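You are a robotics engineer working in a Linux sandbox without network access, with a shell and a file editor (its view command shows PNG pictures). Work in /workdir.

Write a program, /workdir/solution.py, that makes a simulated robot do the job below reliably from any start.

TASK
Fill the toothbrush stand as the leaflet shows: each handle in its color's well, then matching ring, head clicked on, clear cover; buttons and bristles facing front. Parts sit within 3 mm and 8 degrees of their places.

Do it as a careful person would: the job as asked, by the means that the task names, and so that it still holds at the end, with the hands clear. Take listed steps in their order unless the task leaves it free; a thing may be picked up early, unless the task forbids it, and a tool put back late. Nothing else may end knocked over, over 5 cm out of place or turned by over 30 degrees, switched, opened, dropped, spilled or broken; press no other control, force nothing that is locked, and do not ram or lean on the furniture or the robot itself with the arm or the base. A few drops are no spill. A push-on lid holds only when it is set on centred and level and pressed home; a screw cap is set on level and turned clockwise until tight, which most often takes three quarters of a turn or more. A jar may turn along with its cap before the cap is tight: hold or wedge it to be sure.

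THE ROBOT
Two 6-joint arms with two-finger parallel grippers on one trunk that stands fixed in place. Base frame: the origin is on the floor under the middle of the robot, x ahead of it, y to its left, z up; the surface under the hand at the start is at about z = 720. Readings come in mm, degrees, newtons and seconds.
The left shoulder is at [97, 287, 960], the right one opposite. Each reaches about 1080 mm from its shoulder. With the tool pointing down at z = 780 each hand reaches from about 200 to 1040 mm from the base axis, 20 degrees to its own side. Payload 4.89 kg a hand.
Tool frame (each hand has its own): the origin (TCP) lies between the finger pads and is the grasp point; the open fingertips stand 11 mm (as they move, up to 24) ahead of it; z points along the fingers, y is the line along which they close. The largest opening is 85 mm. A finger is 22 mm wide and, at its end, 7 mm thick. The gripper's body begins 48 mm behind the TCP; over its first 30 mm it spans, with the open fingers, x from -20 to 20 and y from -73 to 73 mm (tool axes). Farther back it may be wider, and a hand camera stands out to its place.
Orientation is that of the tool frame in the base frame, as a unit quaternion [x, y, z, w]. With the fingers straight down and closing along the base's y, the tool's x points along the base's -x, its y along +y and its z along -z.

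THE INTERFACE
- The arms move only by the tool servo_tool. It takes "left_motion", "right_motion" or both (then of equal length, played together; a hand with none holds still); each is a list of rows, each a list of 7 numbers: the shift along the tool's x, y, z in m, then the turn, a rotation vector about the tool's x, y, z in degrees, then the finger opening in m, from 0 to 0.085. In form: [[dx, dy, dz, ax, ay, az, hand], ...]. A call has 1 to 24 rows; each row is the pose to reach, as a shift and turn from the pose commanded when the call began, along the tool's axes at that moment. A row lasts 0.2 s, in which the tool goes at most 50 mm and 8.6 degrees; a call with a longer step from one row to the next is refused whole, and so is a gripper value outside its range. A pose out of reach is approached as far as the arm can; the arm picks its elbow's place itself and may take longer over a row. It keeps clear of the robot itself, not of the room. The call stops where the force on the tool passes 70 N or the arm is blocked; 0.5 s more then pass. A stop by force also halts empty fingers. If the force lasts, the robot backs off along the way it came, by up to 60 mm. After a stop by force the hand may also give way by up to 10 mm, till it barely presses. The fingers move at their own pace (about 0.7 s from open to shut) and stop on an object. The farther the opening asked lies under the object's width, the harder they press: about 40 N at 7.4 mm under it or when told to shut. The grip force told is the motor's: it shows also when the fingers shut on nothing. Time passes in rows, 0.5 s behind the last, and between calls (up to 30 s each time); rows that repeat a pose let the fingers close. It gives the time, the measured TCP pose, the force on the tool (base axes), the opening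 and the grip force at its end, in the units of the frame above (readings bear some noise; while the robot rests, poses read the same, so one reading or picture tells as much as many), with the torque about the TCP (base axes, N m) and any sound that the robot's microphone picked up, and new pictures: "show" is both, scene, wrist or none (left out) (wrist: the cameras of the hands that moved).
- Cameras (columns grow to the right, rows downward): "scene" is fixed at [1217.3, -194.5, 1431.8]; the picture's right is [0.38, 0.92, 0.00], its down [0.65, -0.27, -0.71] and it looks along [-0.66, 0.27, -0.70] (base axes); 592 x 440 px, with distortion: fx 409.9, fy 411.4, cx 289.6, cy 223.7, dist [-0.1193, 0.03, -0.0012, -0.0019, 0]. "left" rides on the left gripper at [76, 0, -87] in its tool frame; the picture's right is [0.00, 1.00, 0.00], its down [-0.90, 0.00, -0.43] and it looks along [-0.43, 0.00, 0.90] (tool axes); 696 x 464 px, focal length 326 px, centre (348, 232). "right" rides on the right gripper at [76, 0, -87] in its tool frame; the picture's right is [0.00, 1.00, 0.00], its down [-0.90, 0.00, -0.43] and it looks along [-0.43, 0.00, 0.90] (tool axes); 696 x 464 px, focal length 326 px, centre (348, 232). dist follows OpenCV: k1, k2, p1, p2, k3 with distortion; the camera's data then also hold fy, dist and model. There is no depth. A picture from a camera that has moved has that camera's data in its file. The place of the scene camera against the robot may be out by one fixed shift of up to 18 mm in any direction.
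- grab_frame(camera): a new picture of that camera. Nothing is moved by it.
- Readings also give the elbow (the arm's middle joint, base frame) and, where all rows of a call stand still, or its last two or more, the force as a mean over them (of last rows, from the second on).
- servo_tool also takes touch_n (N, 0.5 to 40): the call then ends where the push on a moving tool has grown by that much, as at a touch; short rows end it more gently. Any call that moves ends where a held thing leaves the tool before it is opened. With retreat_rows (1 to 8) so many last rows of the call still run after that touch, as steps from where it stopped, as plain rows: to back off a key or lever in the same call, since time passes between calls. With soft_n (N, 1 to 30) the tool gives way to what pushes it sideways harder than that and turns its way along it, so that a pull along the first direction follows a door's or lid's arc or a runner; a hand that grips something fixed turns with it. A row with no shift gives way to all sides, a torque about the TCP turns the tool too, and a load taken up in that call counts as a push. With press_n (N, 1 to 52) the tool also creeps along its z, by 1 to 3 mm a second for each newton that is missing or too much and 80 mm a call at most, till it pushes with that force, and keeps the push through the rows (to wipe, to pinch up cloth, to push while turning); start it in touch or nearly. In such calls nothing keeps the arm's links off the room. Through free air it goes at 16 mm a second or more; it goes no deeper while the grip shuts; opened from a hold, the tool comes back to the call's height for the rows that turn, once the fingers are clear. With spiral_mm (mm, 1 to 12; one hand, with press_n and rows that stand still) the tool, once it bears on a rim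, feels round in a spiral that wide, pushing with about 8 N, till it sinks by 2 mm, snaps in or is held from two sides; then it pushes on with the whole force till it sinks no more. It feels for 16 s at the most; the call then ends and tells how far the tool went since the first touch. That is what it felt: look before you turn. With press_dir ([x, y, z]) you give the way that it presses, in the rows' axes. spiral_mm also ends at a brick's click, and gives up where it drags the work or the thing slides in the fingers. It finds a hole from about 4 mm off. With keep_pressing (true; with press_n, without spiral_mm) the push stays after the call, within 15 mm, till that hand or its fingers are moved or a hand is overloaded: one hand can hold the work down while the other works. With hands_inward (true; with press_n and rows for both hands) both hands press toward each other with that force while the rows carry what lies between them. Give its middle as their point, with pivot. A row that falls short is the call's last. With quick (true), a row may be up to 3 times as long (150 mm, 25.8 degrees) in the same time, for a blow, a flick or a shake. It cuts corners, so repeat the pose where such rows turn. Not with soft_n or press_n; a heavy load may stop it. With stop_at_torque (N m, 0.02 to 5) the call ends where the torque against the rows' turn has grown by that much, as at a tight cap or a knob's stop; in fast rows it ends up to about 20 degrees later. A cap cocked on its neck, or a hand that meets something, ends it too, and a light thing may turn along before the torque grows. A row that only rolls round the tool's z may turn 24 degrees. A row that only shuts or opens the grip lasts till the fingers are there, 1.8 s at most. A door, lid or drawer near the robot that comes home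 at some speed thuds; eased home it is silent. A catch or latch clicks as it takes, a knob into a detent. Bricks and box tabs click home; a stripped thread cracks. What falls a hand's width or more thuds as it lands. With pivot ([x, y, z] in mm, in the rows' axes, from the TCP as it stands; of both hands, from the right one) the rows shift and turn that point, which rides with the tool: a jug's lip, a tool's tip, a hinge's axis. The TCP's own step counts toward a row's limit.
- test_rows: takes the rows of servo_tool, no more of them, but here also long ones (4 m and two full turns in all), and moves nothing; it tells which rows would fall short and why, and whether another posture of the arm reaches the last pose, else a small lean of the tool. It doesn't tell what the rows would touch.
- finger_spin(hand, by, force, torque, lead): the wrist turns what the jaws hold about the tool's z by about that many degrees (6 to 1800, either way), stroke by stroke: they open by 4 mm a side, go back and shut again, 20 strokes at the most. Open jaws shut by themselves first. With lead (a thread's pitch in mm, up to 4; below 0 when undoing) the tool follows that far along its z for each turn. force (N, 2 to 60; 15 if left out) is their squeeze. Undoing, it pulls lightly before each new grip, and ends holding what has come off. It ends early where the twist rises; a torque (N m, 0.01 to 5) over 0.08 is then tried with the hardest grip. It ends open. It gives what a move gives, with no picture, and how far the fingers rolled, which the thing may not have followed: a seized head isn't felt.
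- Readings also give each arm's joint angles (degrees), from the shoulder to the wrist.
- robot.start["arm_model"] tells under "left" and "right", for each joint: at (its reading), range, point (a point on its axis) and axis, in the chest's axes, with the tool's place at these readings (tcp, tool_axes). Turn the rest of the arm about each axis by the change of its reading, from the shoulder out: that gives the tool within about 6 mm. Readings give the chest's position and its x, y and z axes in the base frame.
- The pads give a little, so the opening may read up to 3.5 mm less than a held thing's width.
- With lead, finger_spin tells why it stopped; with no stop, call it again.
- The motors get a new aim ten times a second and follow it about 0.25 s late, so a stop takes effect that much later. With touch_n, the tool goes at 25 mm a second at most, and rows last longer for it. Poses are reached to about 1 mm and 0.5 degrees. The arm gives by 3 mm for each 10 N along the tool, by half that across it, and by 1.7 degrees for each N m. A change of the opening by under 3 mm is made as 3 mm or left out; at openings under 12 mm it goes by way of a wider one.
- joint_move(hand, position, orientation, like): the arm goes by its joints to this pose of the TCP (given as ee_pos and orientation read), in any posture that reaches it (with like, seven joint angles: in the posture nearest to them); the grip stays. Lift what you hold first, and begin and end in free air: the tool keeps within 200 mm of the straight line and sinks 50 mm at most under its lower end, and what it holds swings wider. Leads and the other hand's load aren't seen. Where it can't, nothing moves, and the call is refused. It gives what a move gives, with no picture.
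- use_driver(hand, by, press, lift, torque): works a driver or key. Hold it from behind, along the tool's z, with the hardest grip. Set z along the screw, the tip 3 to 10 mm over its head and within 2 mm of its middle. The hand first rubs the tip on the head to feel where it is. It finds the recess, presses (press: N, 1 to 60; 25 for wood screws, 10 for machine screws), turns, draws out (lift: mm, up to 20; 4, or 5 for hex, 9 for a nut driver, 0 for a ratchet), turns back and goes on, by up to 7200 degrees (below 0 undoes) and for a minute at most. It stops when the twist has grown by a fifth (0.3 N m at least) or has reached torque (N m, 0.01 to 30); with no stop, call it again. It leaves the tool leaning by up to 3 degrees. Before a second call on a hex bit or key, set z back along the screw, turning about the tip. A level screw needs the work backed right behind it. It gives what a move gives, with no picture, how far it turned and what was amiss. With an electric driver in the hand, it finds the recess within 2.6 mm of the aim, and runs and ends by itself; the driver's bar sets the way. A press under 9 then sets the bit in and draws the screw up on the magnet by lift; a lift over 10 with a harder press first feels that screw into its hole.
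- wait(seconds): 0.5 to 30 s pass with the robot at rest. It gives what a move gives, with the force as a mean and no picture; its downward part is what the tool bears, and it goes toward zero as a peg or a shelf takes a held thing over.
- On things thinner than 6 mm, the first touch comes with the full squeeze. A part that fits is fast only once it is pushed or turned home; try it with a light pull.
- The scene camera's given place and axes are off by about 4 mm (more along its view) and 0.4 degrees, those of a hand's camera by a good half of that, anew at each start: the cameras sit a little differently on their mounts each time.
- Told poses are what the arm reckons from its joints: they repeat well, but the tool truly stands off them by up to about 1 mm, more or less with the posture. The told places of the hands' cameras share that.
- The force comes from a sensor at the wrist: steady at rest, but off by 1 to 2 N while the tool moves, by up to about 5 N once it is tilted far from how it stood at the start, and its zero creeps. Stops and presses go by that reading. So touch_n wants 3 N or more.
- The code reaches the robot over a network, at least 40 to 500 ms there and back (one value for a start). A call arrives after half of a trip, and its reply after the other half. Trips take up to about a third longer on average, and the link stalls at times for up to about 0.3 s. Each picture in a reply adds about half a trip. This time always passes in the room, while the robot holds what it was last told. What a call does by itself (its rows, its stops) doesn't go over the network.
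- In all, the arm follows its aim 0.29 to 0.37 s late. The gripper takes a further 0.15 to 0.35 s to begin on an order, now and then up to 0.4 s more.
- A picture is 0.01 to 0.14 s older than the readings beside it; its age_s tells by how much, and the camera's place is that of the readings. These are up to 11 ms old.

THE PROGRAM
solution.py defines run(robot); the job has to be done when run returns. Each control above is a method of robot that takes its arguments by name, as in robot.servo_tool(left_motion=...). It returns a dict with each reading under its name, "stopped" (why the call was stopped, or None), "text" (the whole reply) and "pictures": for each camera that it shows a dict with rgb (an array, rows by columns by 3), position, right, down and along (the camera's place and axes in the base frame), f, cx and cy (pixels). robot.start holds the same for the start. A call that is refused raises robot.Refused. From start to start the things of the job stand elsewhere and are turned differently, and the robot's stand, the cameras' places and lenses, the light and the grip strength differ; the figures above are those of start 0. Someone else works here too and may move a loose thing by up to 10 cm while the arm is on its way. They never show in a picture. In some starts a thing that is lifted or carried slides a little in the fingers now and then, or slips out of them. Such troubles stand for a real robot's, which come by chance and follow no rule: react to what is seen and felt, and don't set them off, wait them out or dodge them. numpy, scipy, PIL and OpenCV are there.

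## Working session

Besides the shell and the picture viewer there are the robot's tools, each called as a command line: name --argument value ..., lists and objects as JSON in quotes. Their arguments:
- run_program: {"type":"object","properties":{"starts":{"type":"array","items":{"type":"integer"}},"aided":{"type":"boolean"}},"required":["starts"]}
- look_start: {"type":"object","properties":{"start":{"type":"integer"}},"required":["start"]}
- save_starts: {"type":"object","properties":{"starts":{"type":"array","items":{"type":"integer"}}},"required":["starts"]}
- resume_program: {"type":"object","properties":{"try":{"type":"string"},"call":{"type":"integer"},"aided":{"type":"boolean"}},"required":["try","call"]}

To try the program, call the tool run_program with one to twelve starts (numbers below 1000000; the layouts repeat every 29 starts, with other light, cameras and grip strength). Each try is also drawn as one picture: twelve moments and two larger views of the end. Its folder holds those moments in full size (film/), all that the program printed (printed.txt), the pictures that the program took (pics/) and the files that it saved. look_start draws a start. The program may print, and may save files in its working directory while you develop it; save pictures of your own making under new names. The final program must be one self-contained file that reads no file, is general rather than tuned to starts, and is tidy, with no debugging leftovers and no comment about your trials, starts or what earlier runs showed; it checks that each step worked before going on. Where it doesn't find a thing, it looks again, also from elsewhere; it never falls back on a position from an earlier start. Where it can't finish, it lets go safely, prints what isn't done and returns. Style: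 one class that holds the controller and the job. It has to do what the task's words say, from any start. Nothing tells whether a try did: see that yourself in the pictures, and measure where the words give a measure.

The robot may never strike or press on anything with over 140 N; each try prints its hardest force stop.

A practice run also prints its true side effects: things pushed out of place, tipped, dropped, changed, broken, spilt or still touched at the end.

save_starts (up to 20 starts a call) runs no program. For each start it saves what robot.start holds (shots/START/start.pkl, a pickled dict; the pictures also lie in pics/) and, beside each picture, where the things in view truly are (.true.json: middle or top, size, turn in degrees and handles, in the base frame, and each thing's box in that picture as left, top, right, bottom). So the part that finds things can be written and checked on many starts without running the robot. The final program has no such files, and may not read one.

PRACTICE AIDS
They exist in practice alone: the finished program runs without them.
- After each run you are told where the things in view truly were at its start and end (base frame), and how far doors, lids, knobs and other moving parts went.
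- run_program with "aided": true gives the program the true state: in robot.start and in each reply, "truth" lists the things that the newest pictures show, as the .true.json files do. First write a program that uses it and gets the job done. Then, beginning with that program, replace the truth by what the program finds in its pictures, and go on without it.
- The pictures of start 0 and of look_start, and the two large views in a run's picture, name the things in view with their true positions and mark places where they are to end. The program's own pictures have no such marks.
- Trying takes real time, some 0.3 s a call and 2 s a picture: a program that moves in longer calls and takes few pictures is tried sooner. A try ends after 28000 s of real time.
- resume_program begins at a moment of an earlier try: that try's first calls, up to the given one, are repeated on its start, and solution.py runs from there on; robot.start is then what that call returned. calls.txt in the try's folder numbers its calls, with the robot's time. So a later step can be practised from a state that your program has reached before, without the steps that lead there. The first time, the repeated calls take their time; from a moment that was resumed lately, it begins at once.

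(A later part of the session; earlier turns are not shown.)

```bash
cd /workdir; cat src/00_head.py src/10_geom.py src/20_views.py
```

```text
"""Fills the toothbrush stand: handles, name rings, brush heads and clear covers.

Lengths are in mm and angles in degrees. Every part is a body of revolution, given by the
middle of its foot, its axis (from foot to top) and, where it has one, its front.
"""
from itertools import product
from types import SimpleNamespace as Record

import cv2
import numpy as np
from scipy import ndimage
from scipy.spatial.transform import Rotation

UP = np.array([0.0, 0.0, 1.0])

# The robot: link lengths, and the least and greatest value of each joint that is used.
UPPER_ARM, FOREARM, WRIST_OFFSET, WRIST_LINK, TOOL_LENGTH = 425.0, 392.2, 133.7, 100.0, 242.0
INWARD = {"right": 1.0, "left": -1.0}
JOINT_LOW = np.array([-110.0, -60.0, 14.0, -60.0, 18.0, -168.0])
JOINT_HIGH = np.array([110.0, 105.0, 156.0, 88.0, 162.0, 168.0])
CAMERA_PLACE = np.array([76.0, 0.0, -87.0])
MOUNTING_SLACK = (3, 3, 3, 0.3, 0.3, 0.3)

# The stand and its board. Heights count from the stand's top, places from its middle.
ROUGH_TABLE = 720.0
MAT, TABLE, WELL_FLOOR = -34.0, -46.0, -28.0
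COLOURS = ("pink", "blue", "yellow", "green")
WELL_X = dict(zip(COLOURS, (-93.0, -31.0, 31.0, 93.0)))
BAND_RADIUS = 22.3
BOARD_MIDDLE, BOARD_HALF = np.array([0.0, -65.0]), np.array([320.0, 135.0])
CUPS = [(x, 5.0) for x in (-275.0, -200.0, 200.0, 275.0)]
PEGS = [(x, -80.0) for x in (-240.0, -170.0, 170.0, 240.0)]
PINS = [(x, -100.0) for x in (-90.0, -30.0, 30.0, 90.0)]
LEAFLET_WIDTH, LEAFLET_LENGTH, LEAFLET_LEAN = 420.0, 305.0, 30.0

# The parts as stacks of cylinders: from and to which height, and the radius.
SHAPES = {"handle": [(0, 115, 13.5), (115, 123, 5.5), (123, 141, 2.0)],
          "ring": [(0, 8, 10.25)],
          "head": [(0, 26, 6.85), (26, 50, 4.5), (50, 72, 7.5)],
          "cover": [(0, 86, 13.25)]}
# The length and radius of what shows each part's look, and the step of the search for it.
BODIES = {"handle": (115.0, 13.5), "ring": (8.0, 10.25), "head": (72.0, 5.5), "cover": (86.0, 13.25)}
VOXEL, LEAST_MATCH, FAIR = 6.0, 0.2, 0.3

# The outlines: convex pieces as circles (height, radius, shift toward the front), and a head's
# paddle and bristles as ovals (back, front, half width, lower end, upper end).
PROFILES = {"handle": [[(0, 13.5, 0), (115, 13.5, 0)]],
            "ring": [[(0, 10.25, 0), (6.3, 10.25, 0), (8, 9.3, 0)]],
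            "head": [[(0, 6.7, 0), (13, 6.85, 0), (25.5, 5.0, 0)], [(25.5, 5.0, 0), (49, 3.0, -3.3)]],
            "cover": [[(3, 13.25, 0), (83, 13.25, 0), (85.5, 11.7, 0)]]}
BRUSH = [(-6.7, -2.7, 5.6, 46.5, 72.0), (-2.7, 7.7, 4.5, 50.0, 69.5)]
PANEL_EDGE, MEAN_FACE = 31.0, 8.16

# The colours' directions in the plane of log(red/green) and log(yellow/blue).
HUES = {"pink": -5.0, "blue": -127.0, "yellow": 88.0, "green": 174.0}
PLAIN_TONES = ((90, 90, 90), (255, 255, 255))

# Pictures of the whole table: where the camera is, what it looks at and which way it faces.
SURVEY = [((-380, -20, 420), (-230, -20), 0), ((-190, -360, 420), (-170, -150), 90),
          ((190, -360, 420), (170, -150), 90), ((360, -60, 420), (230, -20), 180),
          ((170, 200, 420), (170, 60), -90), ((0, -30, 420), (0, 20), 0),
          ((-190, 230, 420), (-170, 60), -90)]
TRAVEL_GAP = 22.0

# How each kind of part is handled, in the order of the leaflet.
#   seat: height of its foot over the well's floor      entry: height over the seat where it meets its place
#   snags: heights over the seat at which it may get stuck
#   drop: height over the seat from which it may slide home by itself
#   width, squeeze: its width and the opening asked     lift: height of the way to and from it
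#   spots, depths, shifts: where along it the pads grip, how far they reach past it and sit aside
#   askew: for a part with a front, the cost of pads turned by these angles from its sides
#   eye: height looked at    sights: angles from the front and from the vertical of its close pictures
NAMED, FRONTED = ("handle", "ring"), ("handle", "head")
KINDS = {
    "handle": Record(seat=0.0, entry=28.0, snags=(), drop=22.0, width=27.0, squeeze=15.0, lift=75.0,
                     spots=(91, 101, 80, 55, 25), depths=(14, 7, 3), shifts=(0, -7, 7), askew={0: 0, 45: 9, 60: 150},
                     eye=80.0, sights=((-35, 48), (35, 48))),
    "ring": Record(seat=115.0, entry=26.0, snags=(7,), drop=13.0, width=20.5, squeeze=15.0, lift=55.0,
                   spots=(4,), depths=(2.5, 0), shifts=(0, -7.5, 7.5), askew=None,
                   eye=4.0, sights=((-45, 22), (45, 52))),
    "head": Record(seat=123.0, entry=18.0, snags=(6, 12), drop=16.0, width=13.7, squeeze=0.0, lift=85.0,
                   spots=(12, 16), depths=(6, 2), shifts=(0, -6, 6), askew={0: 10, 22.5: 0, 45: 60, 90: 35},
                   eye=50.0, sights=((-40, 22), (40, 35))),
    "cover": Record(seat=115.0, entry=80.0, snags=(8,), drop=5.0, width=26.5, squeeze=23.5, lift=60.0,
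                    spots=(58, 70, 40, 20), depths=(15, 7, 3), shifts=(0, -7, 7), askew=None,
                    eye=43.0, sights=((-45, 40), (45, 40)))}
WRONG_TURN_COST, REST_COST, MISHAP_COST, CHANGE_OF_HAND_COST = 300.0, 90.0, 40.0, 30.0
# A head's shank has eight sides; pads on those that lie this far askew set it true.
SHANK_FLAT = 22.5
CLOSE_ENOUGH, UPRIGHT_ENOUGH, TRUE_ENOUGH, TURN_ALLOWED = 3.5, 4.5, 3.0, 8.0

# ---------------------------------------------------------------- geometry

def unit(v):
    v = np.asarray(v, float)
    return v / np.maximum(np.linalg.norm(v, axis=-1, keepdims=True), 1e-9)


def dot(a, b):
    return np.sum(a * b, axis=-1)


def level(heading):
    """The horizontal unit vector with this heading."""
    a = np.radians(heading)
    return np.stack([np.cos(a), np.sin(a), np.zeros_like(a)], -1)


def heading_of(v):
    return np.degrees(np.arctan2(v[..., 1], v[..., 0]))


def wrap(angle):
    return (angle + 180.0) % 360.0 - 180.0


def angle_between(a, b):
    return np.degrees(np.arccos(np.clip(dot(unit(a), unit(b)), -1, 1)))


def turn(vector):
    """The rotation matrix of a rotation vector."""
    return Rotation.from_rotvec(vector, degrees=True).as_matrix()


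def turn_between(start, end):
    """The rotation vector from one orientation to another, in the axes of the first."""
    return Rotation.from_matrix(start.T @ end).as_rotvec(degrees=True)


def frame_of(axis, front=None):
    """Axes whose z is this axis and whose x lies toward front."""
    if front is None:
        front = np.array([1.0, 0.0, 0.0]) if abs(axis[2]) > 0.7 else UP
    side = unit(np.cross(axis, front))
    return np.stack([np.cross(side, axis), side, axis], -1)


def pointing(heading, tilt=0.0):
    """The tool pointing down, leant toward a heading, with its camera on the trailing side."""
    ahead, t = level(heading), np.radians(tilt)
    return frame_of(np.sin(t) * ahead - np.cos(t) * UP, -np.cos(t) * ahead - np.sin(t) * UP)


def carried(part, position, axes):
    """The part, given in a frame with this position and these axes, as seen from outside it."""
    return Record(kind=part.kind, colour=part.colour, foot=position + axes @ part.foot,
                  axes=axes @ part.axes)


def tilt_of(part):
    return angle_between(part.axes[:, 2], UP)


def rod(start, axis, length, radius):
    return Record(middle=start + axis * length / 2, axes=frame_of(axis),
                  half=np.array([radius, radius, length / 2]), round=True)


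def box(middle, axes, half):
    return Record(middle=np.asarray(middle, float), axes=axes, half=np.asarray(half, float),
                  round=False)


def distance_to(solid, points):
    local = np.abs((points - solid.middle) @ solid.axes)
    if solid.round:
        local = np.stack([np.hypot(local[..., 0], local[..., 1]), local[..., 2]], -1)
    over = local - solid.half[-local.shape[-1]:]
    return np.linalg.norm(np.maximum(over, 0), axis=-1) + np.minimum(over.max(-1), 0)


def least_gap(centres, radii, solids, enough):
    """For each set of balls, how far it stays from the solids, up to what is enough."""
    gaps = np.full(len(centres), float(enough))
    low = (centres - radii[:, None]).min(1) - enough
    high = (centres + radii[:, None]).max(1) + enough
    for solid in solids:
        extent = np.abs(solid.axes) @ solid.half
        near = ((low < solid.middle + extent) & (high > solid.middle - extent)).all(1)
        if near.any():
            gaps[near] = np.minimum(gaps[near], (distance_to(solid, centres[near]) - radii).min(1))
    return gaps


# ---------------------------------------------------------------- the robot's shape

def arm_chain(base, inward, joints):
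    """Elbow, the three wrist points and the tool's pose for rows of joint values.

    The values: the arm's heading, shoulder, elbow, the wrist's rise, its swing and its roll.
    """
    _, shoulder, bend, rise, swing, roll = np.radians(joints).T[..., None]
    ahead, left = level(joints[:, 0]), level(joints[:, 0] + 90)
    elbow = base + UPPER_ARM * (np.sin(shoulder) * ahead + np.cos(shoulder) * UP)
    first = elbow + FOREARM * (np.sin(shoulder + bend) * ahead + np.cos(shoulder + bend) * UP)
    second = first + inward * WRIST_OFFSET * left
    link = np.cos(rise) * ahead + np.sin(rise) * UP
    third = second + WRIST_LINK * link
    z = np.cos(swing) * left + np.sin(swing) * np.cross(left, link)
    x = -np.cos(roll) * link + np.sin(roll) * np.cross(z, link)
    return Record(elbow=elbow, first=first, second=second, third=third, left=left, link=link,
                  position=third + TOOL_LENGTH * z, axes=np.stack([x, np.cross(z, x), z], -1))


def arm_joints(base, inward, positions, axes):
    """Joint values for rows of tool poses; they are out of range where a pose is out of reach."""
    x, z = axes[..., 0], axes[..., 2]
    third = positions - TOOL_LENGTH * z - base
    with np.errstate(invalid="ignore"):
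        out = np.hypot(third[:, 0], third[:, 1])
        heading = heading_of(third) - inward * np.degrees(np.arcsin(WRIST_OFFSET / out))
        ahead, left = level(heading), level(heading + 90)
        link = unit(np.cross(z, left))
        first = third - WRIST_LINK * link
        far, high = dot(first, ahead), first[:, 2]
        bend = np.arccos(np.minimum((far ** 2 + high ** 2 - UPPER_ARM ** 2 - FOREARM ** 2)
                                    / (2 * UPPER_ARM * FOREARM), 1))
    shoulder = np.arctan2(far, high) - np.arctan2(FOREARM * np.sin(bend),
                                                  UPPER_ARM + FOREARM * np.cos(bend))
    rise = np.arctan2(link[:, 2], dot(link, ahead))
    swing = np.arccos(np.clip(dot(z, left), -1, 1))
    roll = np.arctan2(dot(x, np.cross(z, link)), -dot(x, link))
    return np.column_stack([heading, np.degrees([shoulder, bend, rise, swing, roll]).T])


def joints_for(hand, position, axes):
    return arm_joints(hand.base, hand.inward, position[None], axes[None])[0]


def fingertip(opening):
    """How far the fingertips stand ahead of the TCP."""
    return np.sqrt(57.1 ** 2 - (opening / 2 - 4.9) ** 2) - 32.0


def hand_balls(opening, held=None):
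    """The hand and what it holds as balls in the tool frame: x, y, z, radius, safety margin."""
    tip, pad = fingertip(opening), opening / 2
    swing = np.radians(41.2) - np.arcsin((pad - 4.9) / 57.1)
    knuckle = (30.6 + 31.5 * np.cos(swing) + 3.8 * np.sin(swing),
               -83.5 + 31.5 * np.sin(swing) - 3.8 * np.cos(swing))
    links = [((pad + 1, tip - 1), (pad + 6, tip - 1), 2, (-10, -3.5, 3.5, 10), 1, 0.5),
             ((pad + 3.5, tip - 3.5), (pad + 3.5, tip - 34), 6, (-7.5, 0, 7.5), 3.5, 0.5),
             ((pad + 7, tip - 9), (pad + 7, tip - 36), 4, (-3, 3), 4.5, 0.5),
             ((pad + 9, tip - 44), (pad + 16, tip - 49), 2, (-7, 7), 7, 1.5),
             ((pad + 24.5, tip - 50), knuckle, 6, (-10.5, 0, 10.5), 6.5, 1.5),
             ((pad + 7.8, tip - 52), (12.7, -77), 3, (-13, 13), 6, 1.5),
             ((8, -65), (28, -80), 3, (0,), 14, 1.5),
             ((45, -80), (45, -80), 1, (0,), 13, 3),
             ((24, -112), (24, -112), 1, (-12, 12), 13, 4)]
    balls = [(x, side * y, z, radius, margin)
             for start, end, count, across, radius, margin in links
             for y, z in np.linspace(start, end, count) for x in across for side in (-1, 1)]
    balls += [(0, 0, z, 41, 4) for z in (-135, -170, -205)]
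    balls += [(82, 0, -104, 23, 4), (50, 0, -116, 12, 4), (24, 0, -112, 14, 4),
              (-42, 0, -100, 25, 4)]
    for low, high, radius in SHAPES[held.kind] if held else ():
        balls += [(*held.foot + along * held.axes[:, 2], radius, 1)
                  for along in np.linspace(low + min(radius, 4), high - 4, int(high - low) // 9 + 1)]
    return np.array(balls, float)


def arm_balls(chain, inward):
    """Centres and radii (with their margin) of balls along the forearm and the wrist."""
    z, inner = chain.axes[..., 2], inward * chain.left
    centres = [chain.elbow + t * (chain.first - chain.elbow) for t in np.linspace(0, 0.85, 7)]
    centres += [chain.first + s * inner for s in (-25, 25, 75)]
    centres += [chain.second + s * chain.link for s in (-25, 15, 55)]
    centres += [chain.third + s * z for s in (-25, 10)]
    return np.stack(centres, 1), np.array([75, 66, 60, 58, 58, 58, 58] + [57] * 8, float)


def arm_solids(hand, position, axes):
    """A whole arm with its tool at this pose, generously, as solids."""
    chain = arm_chain(hand.base, hand.inward, joints_for(hand, position, axes)[None])
    spine = np.vstack([hand.base, chain.elbow, chain.first, chain.second, chain.third, chain.position])
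    return [rod(a - 60 * unit(b - a), unit(b - a), np.linalg.norm(b - a) + 120, radius)
            for a, b, radius in zip(spine, spine[1:], (210, 85, 70, 70, 110))]


def in_range(joints, slack=0.0):
    return ((joints > JOINT_LOW - slack) & (joints < JOINT_HIGH + slack)).all(-1)


def clearance(hand, joints, balls, solids, enough):
    """For rows of joint values, the gap that hand and arm keep; minus infinity out of range."""
    gaps = np.full(len(joints), -np.inf)
    usable = in_range(joints)
    if usable.any():
        chain = arm_chain(hand.base, hand.inward, joints[usable])
        centres = chain.position[:, None] + balls[:, :3] @ chain.axes.transpose(0, 2, 1)
        arm, thickness = arm_balls(chain, hand.inward)
        camera = chain.position + chain.axes @ (82, 0, -104)
        own = np.linalg.norm(arm[:, :10] - camera[:, None], axis=-1) - thickness[:10] - 30
        gaps[usable] = np.minimum.reduce([
            least_gap(centres, balls[:, 3] + balls[:, 4], solids, enough),
            least_gap(arm, thickness, solids, enough), np.where(own.min(1) > 0, enough, -1)])
    return gaps


def joint_path(hand, corners):
    """Joint values along straight legs, so close that the tool goes half a row between them."""
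    path = [corners[0][None]]
    for start, end in zip(corners, corners[1:]):
        chain = arm_chain(hand.base, hand.inward, np.linspace(start, end, 13))
        shift = np.linalg.norm(np.diff(chain.position, axis=0), axis=1).max()
        spin = max(np.linalg.norm(turn_between(a, b)) for a, b in zip(chain.axes, chain.axes[1:]))
        count = int(12 * max(shift / 18, spin / 3.5)) + 1
        path.append(np.linspace(start, end, count + 1)[1:])
    return np.vstack(path)


# ---------------------------------------------------------------- the things' shapes

def solids_of(*parts):
    return [rod(part.foot + low * part.axes[:, 2], part.axes[:, 2], high - low, radius)
            for part in parts for low, high, radius in SHAPES[part.kind]]


def board_solids(stand):
    """The table, the board, the stand, and the board's cups, pegs and pins."""
    def place(x, y, z):
        return stand.origin + stand.axes @ (x, y, z)

    return ([box(place(0, 0, TABLE - 50), stand.axes, (900, 900, 50)),
             box(place(*BOARD_MIDDLE, MAT - 20), stand.axes, (*BOARD_HALF, 20)),
             box(place(0, 0, -30), stand.axes, (134, 34, 30))]
            + [rod(place(x, y, MAT - 10), UP, 26, 19.5) for x, y in CUPS]
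            + [rod(place(x, y, MAT), UP, 12, 10.5) for x, y in PEGS]
            + [rod(place(x, y, MAT), UP, 18, 2) for x, y in PINS])


# ---------------------------------------------------------------- pictures

def view_of(picture, tones=PLAIN_TONES):
    """A picture with its camera and its tints."""
    rgb = np.asarray(picture["rgb"], np.float32)
    axes = np.column_stack([picture[name] for name in ("right", "down", "along")])
    view = Record(rgb=rgb, told_position=np.array(picture["position"], float),
                  told_axes=Rotation.from_matrix(axes).as_matrix(),
                  focal=np.array([picture["f"], picture.get("fy", picture["f"])], float),
                  centre=np.array([picture["cx"], picture["cy"]]) - 0.5,
                  dist=picture.get("dist"), free=np.ones(rgb.shape[:2], np.float32))
    remount(view, np.zeros(6))
    balance(view, tones)
    return view


def remount(view, error):
    """Corrects the camera's place by a shift and a turn in its own axes."""
    view.position = view.told_position + view.told_axes @ error[:3]
    view.axes = view.told_axes @ turn(error[3:])


def balance(view, tones):
    """Works out tints and brightness so that the mat's grey and burnt-out white are neutral."""
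    grey, white = np.float32(tones)
    smooth = cv2.GaussianBlur(np.minimum(view.rgb / grey, min(white / grey)), (0, 0), 0.8)
    red, green, blue = np.moveaxis(np.log(smooth + 0.04), -1, 0)
    view.tint = np.stack([red - green, (red + green) / 2 - blue], -1)
    view.light, view.whiteness = smooth.mean(-1), (view.rgb / grey).min(-1)
    view.masks = {}


def project(view, points):
    """The pixels of points; those behind the camera or far aside land outside the picture."""
    local = (points - view.position) @ view.axes
    flat = np.clip(local[..., :2] / np.maximum(local[..., 2:], 1e-6), -30, 30)
    if view.dist is not None:
        k1, k2, p1, p2, _ = view.dist
        x, y, r = flat[..., :1], flat[..., 1:], np.minimum(dot(flat, flat), 1.5)[..., None]
        flat = flat * (1 + k1 * r + k2 * r * r + 2 * p1 * y + 2 * p2 * x) + r * np.array([p2, p1])
    return view.centre + view.focal * flat


def hide_hand(view, opening):
    """Marks the pixels that the hand's own fingers cover."""
    balls = hand_balls(opening)
    rest = [(25, y, -68, 9, 0) for y in (-12, 0, 12)]
    rest += [(6, side * (opening / 2 + 12), z, 6, 0) for side in (-1, 1) for z in (-2, -12, -22)]
    balls = np.vstack([balls[balls[:, 2] > -90], rest])
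    centres = view.tool[0] + balls[:, :3] @ view.tool[1].T
    sizes = view.focal[0] * (balls[:, 3] + 2) / ((centres - view.position) @ view.axes[:, 2])
    for pixel, size in zip(project(view, centres), sizes):
        if 0 < size < 150:
            cv2.circle(view.free, (int(pixel[0]), int(pixel[1])), int(size), 0, -1)


def sample(image, pixels):
    """The image's values at these pixels; zero outside it."""
    flat = pixels.reshape(-1, 2).astype(np.float32)
    padded = np.resize(flat, (len(flat) // 1024 + 1, 1024, 2))
    values = cv2.remap(image, padded, None, cv2.INTER_LINEAR)
    return values.reshape(-1, *image.shape[2:])[:len(flat)].reshape(
        pixels.shape[:-1] + image.shape[2:])


def ramp(values, low, high):
    return np.clip((values - low) / (high - low), 0, 1)


def mask_of(view, look):
    """From 0 to 1, how much each pixel has the look of a colour or a material."""
    if look not in view.masks:
        red, yellow = view.tint[..., 0], view.tint[..., 1]
        strength = np.hypot(red, yellow)
        view.masks[look] = np.float32({
            "pink": lambda: ramp(red - 1.2 * np.maximum(yellow, 0), 0.08, 0.22),
            "blue": lambda: ramp(np.minimum(-yellow, red - 2 * yellow), 0.28, 0.42),
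            "yellow": lambda: ramp(yellow - 1.5 * abs(red), 0.22, 0.42),
            "green": lambda: ramp(-red - abs(yellow), 0.08, 0.22),
            "teal": lambda: ramp(np.minimum(-red, -4 * yellow), 0.2, 0.45) * ramp(yellow - 1.35 * red, -0.02, 0.1),
            "paint": lambda: ramp(strength, 0.04, 0.12),
            "paper": lambda: ramp(strength, 0.2, 0.12) * ramp(view.light, 0.75, 1.0),
            "head": lambda: ramp(red + yellow, 0.2, 0.1) * ramp(strength, 0.3, 0.2)
            * ramp(view.light, 1.1, 1.45),
            "brush": lambda: np.maximum(mask_of(view, "head"), mask_of(view, "teal")),
            "cover": lambda: ramp(-red - yellow, 0.07, 0.17) * ramp(strength, 0.55, 0.4)
            * ramp(abs(red - yellow), 0.25, 0.15) * ramp(view.light, 0.55, 0.8)}[look]())
    return view.masks[look]


def grid_of(frame, xs, ys, height):
    """Points of a level grid in a frame, with x along the first index."""
    local = np.stack(np.broadcast_arrays(xs[:, None], ys[None], height), -1)
    return frame.origin + local @ frame.axes.T


def peaks_of(score, count, apart):
    """The indices of the highest local maxima."""
    tops = np.argwhere((score == ndimage.maximum_filter(score, apart)) & (score > 0))
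    return tops[np.argsort(-score[tuple(tops.T)])[:count]]


def edges_near(view, look, origin, axes, local, tangents, reach):
    """Where the view has the edges of a look, given as points and tangents in a frame.

    The look lies to the left of each tangent. An edge is a colour step at which the look ends.
    """
    pixels, ahead = (project(view, origin + p @ axes.T) for p in (local, local + 0.1 * tangents))
    normals = unit(ahead - pixels)[:, ::-1] * (-1, 1)
    steps = np.arange(-reach - 2.0, reach + 2.1, 0.5)
    lines = pixels[:, None] + steps[:, None] * normals[:, None]
    colour, inside = sample(view.rgb, lines), sample(mask_of(view, look), lines)
    slope = np.linalg.norm(colour[:, 2:] - colour[:, :-2], axis=-1)
    drop = np.maximum(inside[:, :-8] - inside[:, 8:], 0)
    best = np.argmax(slope[:, 3:-3] * drop * np.exp(-(steps[4:-4] / reach) ** 2), axis=1)
    rows = np.arange(len(pixels))[:, None]
    around = best[:, None] + np.arange(7)
    weight = slope[rows, around] ** 2 + 1e-6
    offset = dot(weight, steps[1:-1][around]) / weight.sum(1)
    free = sample(view.free, lines[rows, best[:, None] + (0, 4, 8)]).min(1) > 0.99
    good = free & (drop[rows[:, 0], best] * ramp(slope[rows, around].max(1), 2, 12) > 0.25)
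    return Record(view=view, local=local[good], pixels=(pixels + offset[:, None] * normals)[good],
                  normals=normals[good], expected=free.sum())


def fit_edges(pose_at, edges_at, slack, reaches):
    """Values that bring a model onto its edges, with the number and the share of edges met.

    pose_at gives the model's origin and axes for a row of values, edges_at its edges in each
    view. The slack tells how far from zero each value is likely to lie.
    """
    def misses(shares):
        origin, axes = pose_at(shares[1:] * slack)
        return 0.4 * shares[0] + np.concatenate([
            dot(project(e.view, origin + e.local @ axes.T) - e.pixels, e.normals) for e in edges])

    shares, steps = np.zeros(len(slack) + 1), np.eye(len(slack) + 1)
    for reach in reaches:
        edges = edges_at(*pose_at(shares[1:] * slack), reach)
        for scale in (0.6, 0.3, 0.2):
            miss = misses(shares)
            slopes = np.array([misses(shares + 0.001 * step) - miss for step in steps]) / 0.001
            weighted = slopes / (1 + (miss / (scale * reach + 0.2)) ** 2)
            shares -= np.linalg.solve(weighted @ slopes.T + steps, weighted @ miss + shares)
    met = np.sum(abs(misses(shares)) < 1.2)
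    return shares[1:] * slack, met, met / (sum(e.expected for e in edges) + 1)


# ---------------------------------------------------------------- the stand

def stand_at(values):
    return Record(origin=np.array(values[:3], float), axes=turn(values[3] * UP))


def spot_stand(views, least):
    """The stand's place from the plainest row of its four colour bands, or None."""
    floor = stand_at([0, 0, ROUGH_TABLE - TABLE, 0])
    points = grid_of(floor, np.arange(200, 1200, 3.0), np.arange(-900, 900, 3.0), 0.0)
    radius = 3 * np.hypot(*np.mgrid[-11:12, -11:12])
    band, rest = (radius > 15.5) & (radius < 23), (radius < 11) | (abs(radius - 29) < 3)
    kernel = np.float32(band / band.sum() - rest / rest.sum())
    best, found = least, None
    for view in views:
        tint = cv2.GaussianBlur(sample(view.tint, project(view, points)), (0, 0), 0.7)
        scores = {colour: cv2.filter2D(np.float32(tint @ level(HUES[colour])[:2]), -1, kernel)
                  for colour in COLOURS}
        for first, last in product(peaks_of(scores["pink"], 12, 9), peaks_of(scores["green"], 12, 9)):
            if abs(3 * np.linalg.norm(last - first) - 186) < 14:
                wells = np.rint(np.linspace(first, last, 4)).astype(int)
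                each = [scores[colour][i - 1:i + 2, j - 1:j + 2].max(initial=0)
                        for colour, (i, j) in zip(COLOURS, wells)]
                score = min(np.prod(each) ** 0.25, 3 * min(each))
                if score > best:
                    a, b = points[tuple(first)], points[tuple(last)]
                    best, found = score, stand_at([*(a + b) / 2, heading_of(b - a)])
    return found


def fit_stand(views, stand, slack, mounting=None):
    """The stand moved onto its colour bands' edges, and the camera's mounting error; or None.

    The mounting error is fitted only if its slack is given.
    """
    outward = np.tile(level(np.arange(0, 360, 12.0)), (4, 1))
    local = BAND_RADIUS * outward + np.repeat(list(WELL_X.values()), 30)[:, None] * (1, 0, 0)

    def pose_at(values):
        for view in views if mounting else ():
            remount(view, values[4:])
        return stand.origin + values[:3], stand.axes @ turn(values[3] * UP)

    def edges_at(origin, axes, reach):
        return [edges_near(view, "paint", origin, axes, local, np.cross(UP, outward), reach)
                for view in views]

    values, met, share = fit_edges(pose_at, edges_at, np.array(slack + (mounting or ())), (8, 4, 2))
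    origin, axes = pose_at(values)
    if met < 30 * len(views) or share < 0.35:
        return None
    return Record(origin=origin, axes=axes, error=values[4:])


def tones_of(views, stand):
    """The colours that the board's grey mat and the stand's white top have in these views."""
    mat = grid_of(stand, np.arange(-300, 301, 20.0), np.arange(-180, -50, 15.0), MAT)
    top = grid_of(stand, np.arange(-62, 63, 62.0), np.arange(-24, 25, 6.0), 0.0)
    tones = []
    for points in (mat, top):
        seen = [(view, project(view, points)) for view in views]
        colours = [sample(view.rgb, pixels)[sample(view.free, pixels) > 0.99] for view, pixels in seen]
        tones.append(np.median(np.vstack(colours), axis=0) + 1)
    return np.array(tones)
```

```bash
cd /workdir; cat src/30_parts.py src/35_fit.py src/40_grips.py
```

```text
# ---------------------------------------------------------------- finding things

def climb(score, guesses, spread, rounds=9):
    """The row of values with the highest score, by a shrinking search round the best guesses."""
    noise = np.random.default_rng(0)
    for count in range(rounds + 1):
        scores = score(guesses)
        best = guesses[np.argsort(-scores)[:max(2, 24 - 5 * count)]]
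        guesses = np.vstack([best, np.repeat(best, 480 // len(best), axis=0)])
        guesses[len(best):] += noise.normal(size=guesses[len(best):].shape) * spread * 0.72 ** count
    return best[0], scores.max()


def seen_share(views, masks, points):
    """For each mask (one image a view), how much of it the views have at these points."""
    total, count = 0.0, 1.0
    for view, mask in zip(views, masks):
        pixels = project(view, points)
        free = sample(view.free, pixels)
        total, count = total + sample(mask, pixels) * free, count + free
    return total / count


def find_leaflet(views, stand):
    """The leaflet that leans behind the board, as a solid."""
    lean = np.radians(LEAFLET_LEAN)
    rim = [(x, 0.0, 0.0, -1.0) for x in np.linspace(-200, 200, 13)]
    rim += [(side * LEAFLET_WIDTH / 2, up, side, 0.0) for side in (-1, 1) for up in range(10, 200, 30)]
    rim, paper = np.array(rim), [mask_of(view, "paper") for view in views]

    def frames(values):
        across, back = level(values[:, 2]), level(values[:, 2] + 90)
        slope = np.sin(lean) * back + np.cos(lean) * UP
        feet = np.column_stack([values[:, :2], np.full(len(values), TABLE)])
        return stand.origin + feet @ stand.axes.T, stand.axes @ np.stack([across, slope], -1)

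    def score(values):
        feet, axes = frames(values)
        inside, outside = (
            seen_share(views, paper, feet[:, None] + np.vstack(
                [rim[:, :2] + side * gap * rim[:, 2:] for gap in (4, 12, 30)]) @ axes.transpose(0, 2, 1))
            for side in (-1, 1))
        return (inside - outside).mean(1)

    guesses = np.array(list(product(range(-300, 301, 40), range(100, 321, 20), range(-32, 33, 8))), float)
    best, plain = climb(score, guesses, np.array([20.0, 10.0, 4.0]))
    (foot,), (axes,) = frames(best[None])
    axes = np.column_stack([axes, np.cross(*axes.T)])
    half = np.array([LEAFLET_WIDTH / 2 + 2, LEAFLET_LENGTH / 2, 95])
    return box(foot + axes @ (0, half[1], 1.5 - half[2]), axes, half) if plain > 0.15 else None


def likeness(views, kind, look, middles, axes):
    """How well bodies of this kind, with these middles and axes, match the views."""
    length, radius = BODIES[kind]
    along, around = np.array([(s, t) for s in (-0.9, -0.45, 0, 0.45, 0.9) for t in (90, -90)]
                             + [(s, t + 90 - 90 * s) for s in (-1, 1) for t in (-50, 0, 50)]).T
    spine = middles[:, None] + (along * length / 2)[:, None] * axes[:, None]
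    total, count = 0.0, 0.0
    for view in views:
        sight = unit(middles - view.position)
        side = unit(np.cross(axes, sight) + 1e-7)
        lengthwise = np.cos(np.radians(around))[:, None] * np.cross(sight, side)[:, None]
        sideways = np.sin(np.radians(around))[:, None] * side[:, None]
        rim = spine + radius * (abs(dot(axes, sight))[:, None, None] * lengthwise + sideways)
        margins = max(1, radius / 8) * np.array([-1.6, -3.4, 2.2, 5.0])[:, None, None, None]
        pixels = project(view, rim + margins * (lengthwise + sideways))
        mask, free = sample(mask_of(view, look), pixels), sample(view.free, pixels).min(0)
        total += dot(mask[:2].mean(0) * (1 - 0.75 * mask[2:].mean(0)), free) / len(along)
        count += free.mean(1)
    return total / (count + 0.8)


def bristles_seen(views, places):
    """From 0 to 1, how plainly the views have a head's teal bristles about these places."""
    points = places[..., None, :] + 4.5 * np.vstack([np.eye(3), -np.eye(3), np.zeros(3)])
    return ramp(seen_share(views, [mask_of(view, "teal") for view in views], points).max(-1), 0.02, 0.2)


def support_under(stand, points):
    """The height of the table, the mat, the stand's top or a well's floor under these points."""
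    x, y, _ = np.moveaxis((points - stand.origin) @ stand.axes, -1, 0)
    in_well = np.hypot(abs(abs(x) - 62) - 31, y) < 8
    on_stand = (abs(x) < 134) & (abs(y) < 34)
    on_board = (abs(x - BOARD_MIDDLE[0]) < BOARD_HALF[0]) & (abs(y - BOARD_MIDDLE[1]) < BOARD_HALF[1])
    return stand.origin[2] + np.select([in_well, on_stand, on_board], [WELL_FLOOR, 0, MAT], TABLE)


def height_over(stand, kind, middles, axes):
    """How far bodies with these middles and axes float over what lies under their lowest point."""
    length, radius = BODIES[kind]
    rise = axes[..., 2:]
    lowest = middles - np.sign(rise) * axes * length / 2 - radius * unit(UP - rise * axes)
    return lowest[..., 2] - support_under(stand, np.where(abs(rise) > 0.95, middles, lowest))


def bodies_near(views, stand, kind, colour, spots, solids):
    """The upright and the fallen body near these spots that best match the views, if they do; the
    likelier one first."""
    length, radius = BODIES[kind]

    def rested(values):
        middles, axes = values[:, :3] * (1, 1, 0), unit(values[:, 3:])
        middles[:, 2] = values[:, 2] - height_over(stand, kind, middles, axes)
        return middles, axes

    def score(values):
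        middles, axes = rested(values)
        room = least_gap(middles[:, None], np.array([min(length / 2, radius) - 3]), solids, 1)
        match = (room > 0) * likeness(views, kind, colour or kind, middles, axes)
        if fallen:
            match *= abs(axes[:, 2]) < 0.96
        if fallen and kind == "head":
            match *= 0.3 + 0.7 * bristles_seen(views, middles + np.multiply.outer((-24, 24), axes)).max(0)
        return match - abs(values[:, 2]) / 100

    found = []
    slants = np.vstack([level(np.arange(0, 180, 15.0)), unit(level(np.arange(0, 360, 20.0)) + 0.7 * UP)])
    for fallen, leans, shifts, sway in ((False, [UP], (0,), 0.0), (True, slants, (-0.25, 0, 0.25), 0.09)):
        guesses = np.array([[*(spot + shift * length * lean)[:2], 0, *lean]
                            for spot, lean, shift in product(spots, leans, shifts)])
        best, match = climb(score, guesses, np.r_[[4 + length * sway] * 2, 20 * sway, [1.5 * sway] * 3])
        (middle,), (axis,) = rested(best[None])
        axis = axis * np.copysign(1, axis[2])
        if match > LEAST_MATCH and not (fallen and axis[2] > 0.94):
            found.append((match - 0.02 * fallen,
                          Record(kind=kind, colour=colour, foot=middle - axis * length / 2, axes=frame_of(axis))))
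    return [part for _, part in sorted(found, key=lambda each: -each[0])]


def find_parts(views, stand, wanted, known, solids):
    """Searches the space over the table for parts of these kinds and colours. What the solids, the
    known parts and each part found take up or hide is left out of the further search."""
    xs, ys = np.arange(-480, 481, VOXEL), np.arange(-380, 341, VOXEL)
    places = np.stack([grid_of(stand, xs, ys, TABLE + up) for up in np.arange(4, 110, VOXEL)], 2)
    votes, found, taken = {}, [], []
    for look in {colour or kind for kind, colour in wanted}:
        wider = np.ones((17, 17) if look == "head" else (41, 41), np.uint8)
        narrow = [cv2.morphologyEx(mask_of(view, look), cv2.MORPH_TOPHAT, wider) for view in views]
        votes[look] = seen_share(views, narrow, places)

    def leave_out(parts, solids=()):
        for view, part in product(views, parts):
            shade(view, part, view.free, 0)
        for solid in [*solids, *solids_of(*parts)]:
            gap = 7.0 if solid.round else 1.0
            near = (abs(places - solid.middle) < abs(solid.axes) @ solid.half + gap).all(-1)
            near[near] = distance_to(solid, places[near]) < gap
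            for vote in votes.values():
                vote[near] = 0
            taken.append(solid)

    leave_out(known, solids)
    for kind, colour in wanted:
        (length, radius), vote = BODIES[kind], votes[colour or kind]
        crowd = ndimage.gaussian_filter(vote ** 3, (radius + length / 8) / 2.5 / VOXEL)
        spots = places[tuple(peaks_of(crowd * (vote > 0.15), 40, 4).T)]
        bodies = bodies_near(views, stand, kind, colour, spots, taken) if len(spots) else []
        if bodies:
            part, share = best_fit(views, bodies, 0, [], stand)
            part = part if share > FAIR else bodies[0]
            found.append(part)
            leave_out([part])
    return found


# ---------------------------------------------------------------- measuring a part

def end_for_end(part):
    return carried(Record(kind=part.kind, colour=part.colour, foot=BODIES[part.kind][0] * UP,
                          axes=turn((180, 0, 0))), part.foot, part.axes)


def turned(part, angle):
    return Record(**{**vars(part), "axes": part.axes @ turn(angle * UP)})


def raised(part, height):
    return carried(part, height * UP, np.eye(3))


def likened(body, part):
    """The body with its ends and its front as the part has them."""
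    body = body if body.axes[:, 2] @ part.axes[:, 2] > -0.5 else end_for_end(body)
    return turned(body, heading_of(part.axes[:, 0] @ body.axes))


def panel_seen(views, handle):
    """How well the handle's white panel and collar lie where this pose has them."""
    marks = np.array([(angle, z, weight) for z in range(47, 100, 6)
                      for angle, weight in ((-42, 1.5), (-18, -1), (0, -1), (18, -1), (42, 1.5))]
                     + [(0, z, 1) for z in range(14, 35, 4)], float)
    outward = level(marks[:, 0]) @ handle.axes.T
    points, score = handle.foot + 13.5 * outward + marks[:, 1:2] * handle.axes[:, 2], 0.0
    for view in views:
        pixels = project(view, points)
        shown = sample(view.free, pixels) * ramp(dot(unit(view.position - points), outward), 0.15, 0.4)
        score += (marks[:, 2] * shown) @ (sample(mask_of(view, handle.colour), pixels) - 0.6)
        score += 15 * sample(mask_of(view, "head"), project(view, handle.foot + 119 * handle.axes[:, 2]))
    return score


def faced(views, handles):
    """The one of these poses, turned about its axis, that best shows the handle's panel; if the
    views don't show it, the least turned one that faces away from them."""
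    def facing(handle):
        middle = handle.foot + 70 * handle.axes[:, 2]
        return max(0.45, *(unit(view.position - middle) @ handle.axes[:, 0] for view in views))

    angles = sorted(range(-180, 180, 6), key=abs)
    handle, angle = max(product(handles, angles), key=lambda pose: panel_seen(views, turned(*pose)))
    if panel_seen(views, turned(handle, angle)) > panel_seen(views, turned(handle, angle + 180)) + 6:
        return turned(handle, angle)
    return min((turned(handle, angle) for angle in angles), key=facing)


def band_seen(views, cover):
    """How plainly the white band round a cover's open end shows at this pose's foot."""
    outward = level(np.arange(0, 360, 10.0)) @ cover.axes.T
    points = cover.foot + 13.25 * outward[:, None] + np.arange(-11, 14.1, 0.5)[:, None] * cover.axes[:, 2]
    ridges = []
    for view in views:
        pixels = project(view, points)
        shown = (dot(unit(view.position - points[:, 22]), outward) > 0.25) & (sample(view.free, pixels).min(1) > 0.99)
        white = sample(view.whiteness, pixels)[shown]
        ridges += list((white[:, 11:-11] / (np.maximum(white[:, :-22], white[:, 22:]) + 0.1)).max(1))
    return np.median(ridges) if ridges else 1.0


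def face_radius(view, ring, height):
    """The radius midway between the edges of the ring's face at this height, and how sure it is."""
    around, radii = level(np.arange(0, 360, 10.0)), np.arange(3.5, 12.0, 0.15)
    terms = np.column_stack([np.tile(around[:, :2], (2, 1)), np.repeat(np.eye(2), len(around), axis=0)])
    (ring, _), middle, between = fit_part([view], ring, (2, 0.05, 0.05, 0)), height * UP, radii[1:] - 0.075
    for _ in range(3):
        pixels = project(view, ring.foot + (middle + radii[:, None] * around[:, None]) @ ring.axes.T)
        colours = sample(view.rgb, pixels)
        unlike = np.linalg.norm(colours - np.median(colours[:, abs(radii - 7.8) < 0.5], axis=(0, 1)), axis=-1)
        leaving = np.maximum(np.diff(unlike) * np.sign(between - 7.8), 0)
        steps = leaving ** 2 * np.exp(-np.minimum(unlike[:, 1:], unlike[:, :-1]) / 20)
        weights = np.vstack([steps * (between < 7.8), steps * (between > 7.8)]) + 1e-9
        edges = weights @ between / weights.sum(1)
        trust = free = np.tile(sample(view.free, pixels).min(1), 2) + 1e-6
        for _ in range(4):
            circles = np.linalg.lstsq(terms * trust[:, None], edges * trust, rcond=None)[0]
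            trust = free / (1 + ((terms @ circles - edges) / 0.3) ** 2)
        middle = middle + (*circles[:2], 0)
    return circles[2:].mean(), trust.mean()


def ring_reversed(views, ring):
    """Above zero if the ring's faces, of which its foot is the wider, show that it lies the other way."""
    score = 0.0
    for view in views:
        facing = unit(view.position - ring.foot) @ ring.axes[:, 2]
        if abs(facing) > 0.35:
            radius, trust = face_radius(view, ring, 8.0 * (facing > 0))
            score += facing * trust ** 2 * np.clip(radius - MEAN_FACE, -0.5, 0.5)
    return score


def ring_shown(views, ring):
    """From 0 to 1, how well the most slanting view shows a ring at this height round its shaft:
    the near side of its top has its colour, and its bore has not."""
    view = max(views, key=lambda view: angle_between(view.position - ring.foot, UP))
    near = heading_of(view.position - ring.foot)
    top, bore = (sample(mask_of(view, ring.colour), project(view, ring.foot + 8 * UP + points))
                 for points in (8.5 * level(near + np.arange(-20, 21, 10)), 3.5 * level(np.arange(0, 360, 30))))
    return max(top.mean() - np.percentile(bore, 30), 0)


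def shade(view, part, image, value=1):
    """Paints the part's silhouette into the image and gives the rims of its convex pieces."""
    around = level(np.arange(5, 360, 10.0))
    pieces = [np.vstack([r * around + (x, 0, z) for z, r, x in profile])
              for profile in PROFILES[part.kind]]
    for back, front, half, low, high in BRUSH if part.kind == "head" else ():
        oval = half * around[:, [2, 0, 1]] + np.where(around[:, 1:2] > 0, high - half, low + half) * UP
        pieces.append(np.vstack([oval + (back, 0, 0), oval + (front, 0, 0)]))
    rims = []
    for piece in pieces:
        pixels = project(view, part.foot + piece @ part.axes.T)
        order = cv2.convexHull(np.float32(pixels), clockwise=True, returnPoints=False)[:, 0]
        cv2.fillConvexPoly(image, np.int32(8 * pixels[order]), value, shift=3)
        rims.append((piece[np.r_[order, order[0]]], pixels[np.r_[order, order[0]]]))
    return rims


def outline_edges(view, part, hidden, solids, reach):
    """Where the view has the part's outline, and the sides of a handle's white panel."""
    own, local, tangents = np.zeros_like(view.free), [], []
    for corners, pixels in shade(view, part, own):
        run = np.r_[0, np.cumsum(np.linalg.norm(np.diff(pixels, axis=0), axis=1))]
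        at = np.interp(np.linspace(0, run[-1], min(int(run[-1] / 2.5), 250) + 1, endpoint=False),
                       run, np.arange(len(run)))
        legs = np.minimum(at.astype(int), len(run) - 2)
        along = np.diff(corners, axis=0)[legs]
        outside = (pixels[legs] + (at - legs)[:, None] * np.diff(pixels, axis=0)[legs]
                   + 2.5 * unit(np.diff(pixels, axis=0)[legs])[:, ::-1] * (-1, 1))
        bare = sample(own, outside) < 0.5
        local.append((corners[legs] + (at - legs)[:, None] * along)[bare])
        tangents.append(unit(along)[bare])
    for side in (-1, 1) if part.kind == "handle" else ():
        outward = level(side * PANEL_EDGE)
        points = 13.5 * outward + np.arange(48, 96, 1.5)[:, None] * UP
        facing = unit(view.position - part.foot - points @ part.axes.T) @ part.axes @ outward
        local.append(points[facing > 0.25])
        tangents.append(np.tile(-side * UP, (len(local[-1]), 1)))
    local, tangents = np.vstack(local), np.vstack(tangents)
    points = part.foot + local @ part.axes.T
    shown = ((least_gap(points[:, None], np.zeros(1), solids, 0) > -3)
             & (sample(hidden, project(view, points)) < 0.1))
    look = part.colour or {"head": "brush", "cover": "cover"}[part.kind]
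    return edges_near(view, look, part.foot, part.axes, local[shown], tangents[shown], reach)


def fit_part(views, part, slack, others=(), stand=None):
    """The part moved onto its outline in the views, and the share of the outline that is met.

    The slack: how far it may be off sideways, in height, in its lean and in its turn. With the
    stand given, a fallen part is set on what lies under it.
    """
    middle, solids = BODIES[part.kind][0] / 2 * UP, board_solids(stand) if stand else []
    hidden = [np.zeros_like(view.free) for view in views]
    for (view, image), other in product(zip(views, hidden), others):
        if other.foot @ view.axes[:, 2] > view.position @ view.axes[:, 2]:
            shade(view, other, image)

    def pose_at(values):
        axes = part.axes @ turn(values[3:])
        return part.foot + part.axes @ middle + values[:3] - axes @ middle, axes

    def posed(foot, axes):
        return Record(kind=part.kind, colour=part.colour, foot=foot, axes=axes)

    def edges_at(foot, axes, reach):
        return [outline_edges(view, posed(foot, axes), image, solids, reach)
                for view, image in zip(views, hidden)]

    sideways, upward, lean, spin = slack
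    slack = np.array([sideways, sideways, upward, lean, lean, spin * (part.kind in FRONTED)])
    values, met, share = fit_edges(pose_at, edges_at, slack, (9, 5, 3, 2))
    foot, axes = pose_at(values)
    if stand and 10 < angle_between(axes[:, 2], UP) < 170:
        gap = height_over(stand, part.kind, foot + axes @ middle, axes[:, 2])
        foot = foot - gap * (abs(gap) < 5) * UP
    return posed(foot, axes), share * (met > 12)


def measured(views, rough, play, others, stand):
    """The exact pose of a part that lies about so, with its ends and its front told apart, and
    the share of its outline that is met.

    For a part at its well, play tells how far it may be off in height; for a loose one it is zero.
    """
    def fitted(start):
        return fit_part(views, start, slack, others, stand)

    if play and rough.kind == "ring":
        return rough, ring_shown(views, rough)
    upright = tilt_of(rough) < 10 or tilt_of(rough) > 170
    slack = (1.5, play, 0.7, 15) if play else (3, 0.2, 0.05, 15) if upright else (3, 3, 8, 15)
    ends = [end for end in (rough, end_for_end(rough)) if tilt_of(end) < 115]
    if rough.kind == "head":
        rough, _ = max((fitted(turned(end, angle)) for end in ends for angle in range(0, 360, 60)),
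                       key=lambda fit: fit[1])
    elif rough.kind == "handle":
        rough = faced(views, ends)
    part, share = fitted(rough)
    if not play and (part.kind == "ring" and ring_reversed(views, part) > 0.02 or part.kind == "cover"
                     and band_seen(views, end_for_end(part)) > band_seen(views, part) + 0.04 + 0.1 * upright):
        return fitted(end_for_end(part))
    if part.kind == "head" and not (play or upright):
        share *= 0.4 + 0.6 * bristles_seen(views, part.foot + part.axes @ (3, 0, 60))
    return part, share


def best_fit(views, guesses, play, others, stand):
    """The best of the poses measured from these guesses, with its share; an upright one is favoured."""
    favour = 0.25 if guesses[0].kind == "ring" else 0.05
    return max((measured(views, guess, play, others, stand) for guess in guesses),
               key=lambda fit: fit[1] + favour * (abs(fit[0].axes[2, 2]) > 0.9999))


def held_fit(view, part):
    """The pose of a part in the fingers, where it may have slid down, with its share."""
    firm = fit_part([view], part, (0.4, 0.6, 0.3, 0.1))
    slid = max((fit_part([view], raised(part, -drop), (0.6, 2, 1, 3)) for drop in range(0, 31, 5)),
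               key=lambda fit: fit[1])
    return slid if slid[1] > firm[1] + 0.08 else firm


# ---------------------------------------------------------------- choosing a grip

def spread_for(kind):
    """The opening with which the fingers go round a part."""
    return KINDS[kind].width + 15


def setting_steps(goal):
    """The heights and openings that the hand goes through when it sets a part at this goal."""
    kind, top = KINDS[goal.kind], goal.entry + 25
    low = (7.0 if goal.well else 2.5) * (goal.kind == "ring")
    return [(low, kind.width, False), (top, kind.width, False)] + [
        (low + height, kind.width + 7, True) for height in (0, 0.25 * top, 0.6 * top, max(top, kind.lift))]


def way_costs(hand, part, positions, axes, steps, fixed, loose):
    """What speaks against each grip, given in the part's frame, on the upright way to the part.

    steps are heights over the grip, each with the opening there and whether the part is clear
    of the fingers. A grip that is out of reach or meets something costs infinitely much, and one
    like a grip that has gone wrong before costs more.
    """
    positions, axes = part.foot + positions @ part.axes.T, part.axes @ axes
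    lean = angle_between(axes[..., 2], -UP)
    costs, room = np.where(lean < 63, 0.3 * lean + 0.006 * lean ** 2, np.inf), np.full(len(axes), 12.0)
    for position, orientation in hand.mishaps:
        costs += MISHAP_COST * ((np.linalg.norm(positions - position, axis=1) < 25)
                                & (np.sum(axes * orientation, axis=(1, 2)) > 2.8))
    for height, opening, apart in steps:
        alive = np.flatnonzero(np.isfinite(costs))
        if len(alive) == 0:
            break
        joints = arm_joints(hand.base, hand.inward, positions[alive] + height * UP, axes[alive])
        balls = hand_balls(opening)
        room[alive] = np.minimum(room[alive], clearance(hand, joints, balls, loose, 12))
        gaps = clearance(hand, joints, balls, fixed + (solids_of(part) if apart else []), 0)
        costs[alive] += np.where((gaps < 0) | (room[alive] < 0), np.inf, 0.005 * abs(joints[:, 5]))
    return costs + 0.3 * (12 - np.maximum(room, 0)) ** 2


def best_plan(hand, part, goal, fixed, loose, worst):
    """The cheapest way for the hand to take the part and set it at the goal; None if none is
    cheaper than worst. The goal is turned about its axis if it is free to, or has to be."""
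    kind, best = KINDS[part.kind], None
    slanted = [each.axes[2] for each in (part, goal) if abs(each.axes[2, 2]) < 0.98]
    headings = np.arange(0, 360, 15.0) + (heading_of(slanted[0]) if slanted else SHANK_FLAT * (part.kind == "head"))
    askew = 90 - abs(abs(wrap(headings)) - 90)
    true = np.diag((abs(askew - SHANK_FLAT) < 4) | (part.kind != "head"))
    turn_costs = np.zeros(true.shape)
    if part.kind in FRONTED:
        turn_costs += (np.interp(askew, *zip(*kind.askew.items())) + 12 * (abs(wrap(headings)) < 90))[:, None]
        turn_costs += WRONG_TURN_COST * (~true * bool(goal.well) + (tilt_of(goal) > 45) * (1 - np.eye(len(true))))
    spread, tip = spread_for(part.kind), fingertip(kind.width)
    taking = [(0, kind.width, False)] + [(kind.lift * share, spread, True) for share in (1, 0, 0.2, 0.5)]
    for (a, spot), (b, depth), shift in product(enumerate(kind.spots), enumerate(kind.depths), kind.shifts):
        for tilt in sorted(np.arange(-180, 180, 7.5), key=lambda t: abs(abs(t) - tilt_of(goal))):
            base = 10 * a + 12 * b + 1.5 * abs(shift)
            least = [abs(abs(tilt) - tilt_of(each)) for each in (part, goal)]
            if max(least) > 62 or base + sum(0.3 * t + 0.006 * t * t for t in least) > worst:
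                continue
            axes = pointing(headings, tilt)
            positions = spot * UP + axes @ (shift, 0, depth - tip)
            takes = way_costs(hand, part, positions, axes, taking, fixed, loose)
            if takes.min() + base > worst:
                continue
            sets = way_costs(hand, goal, positions, axes, setting_steps(goal), fixed, loose)
            costs = base + takes[:, None] + sets + turn_costs
            i, j = np.unravel_index(np.argmin(costs), costs.shape)
            if costs[i, j] < worst:
                worst = costs[i, j]
                best = Record(hand=hand, goal=turned(goal, headings[j] - headings[i]), cost=worst,
                              position=positions[i], axes=axes[i], true=true[i, j])
    return best
```

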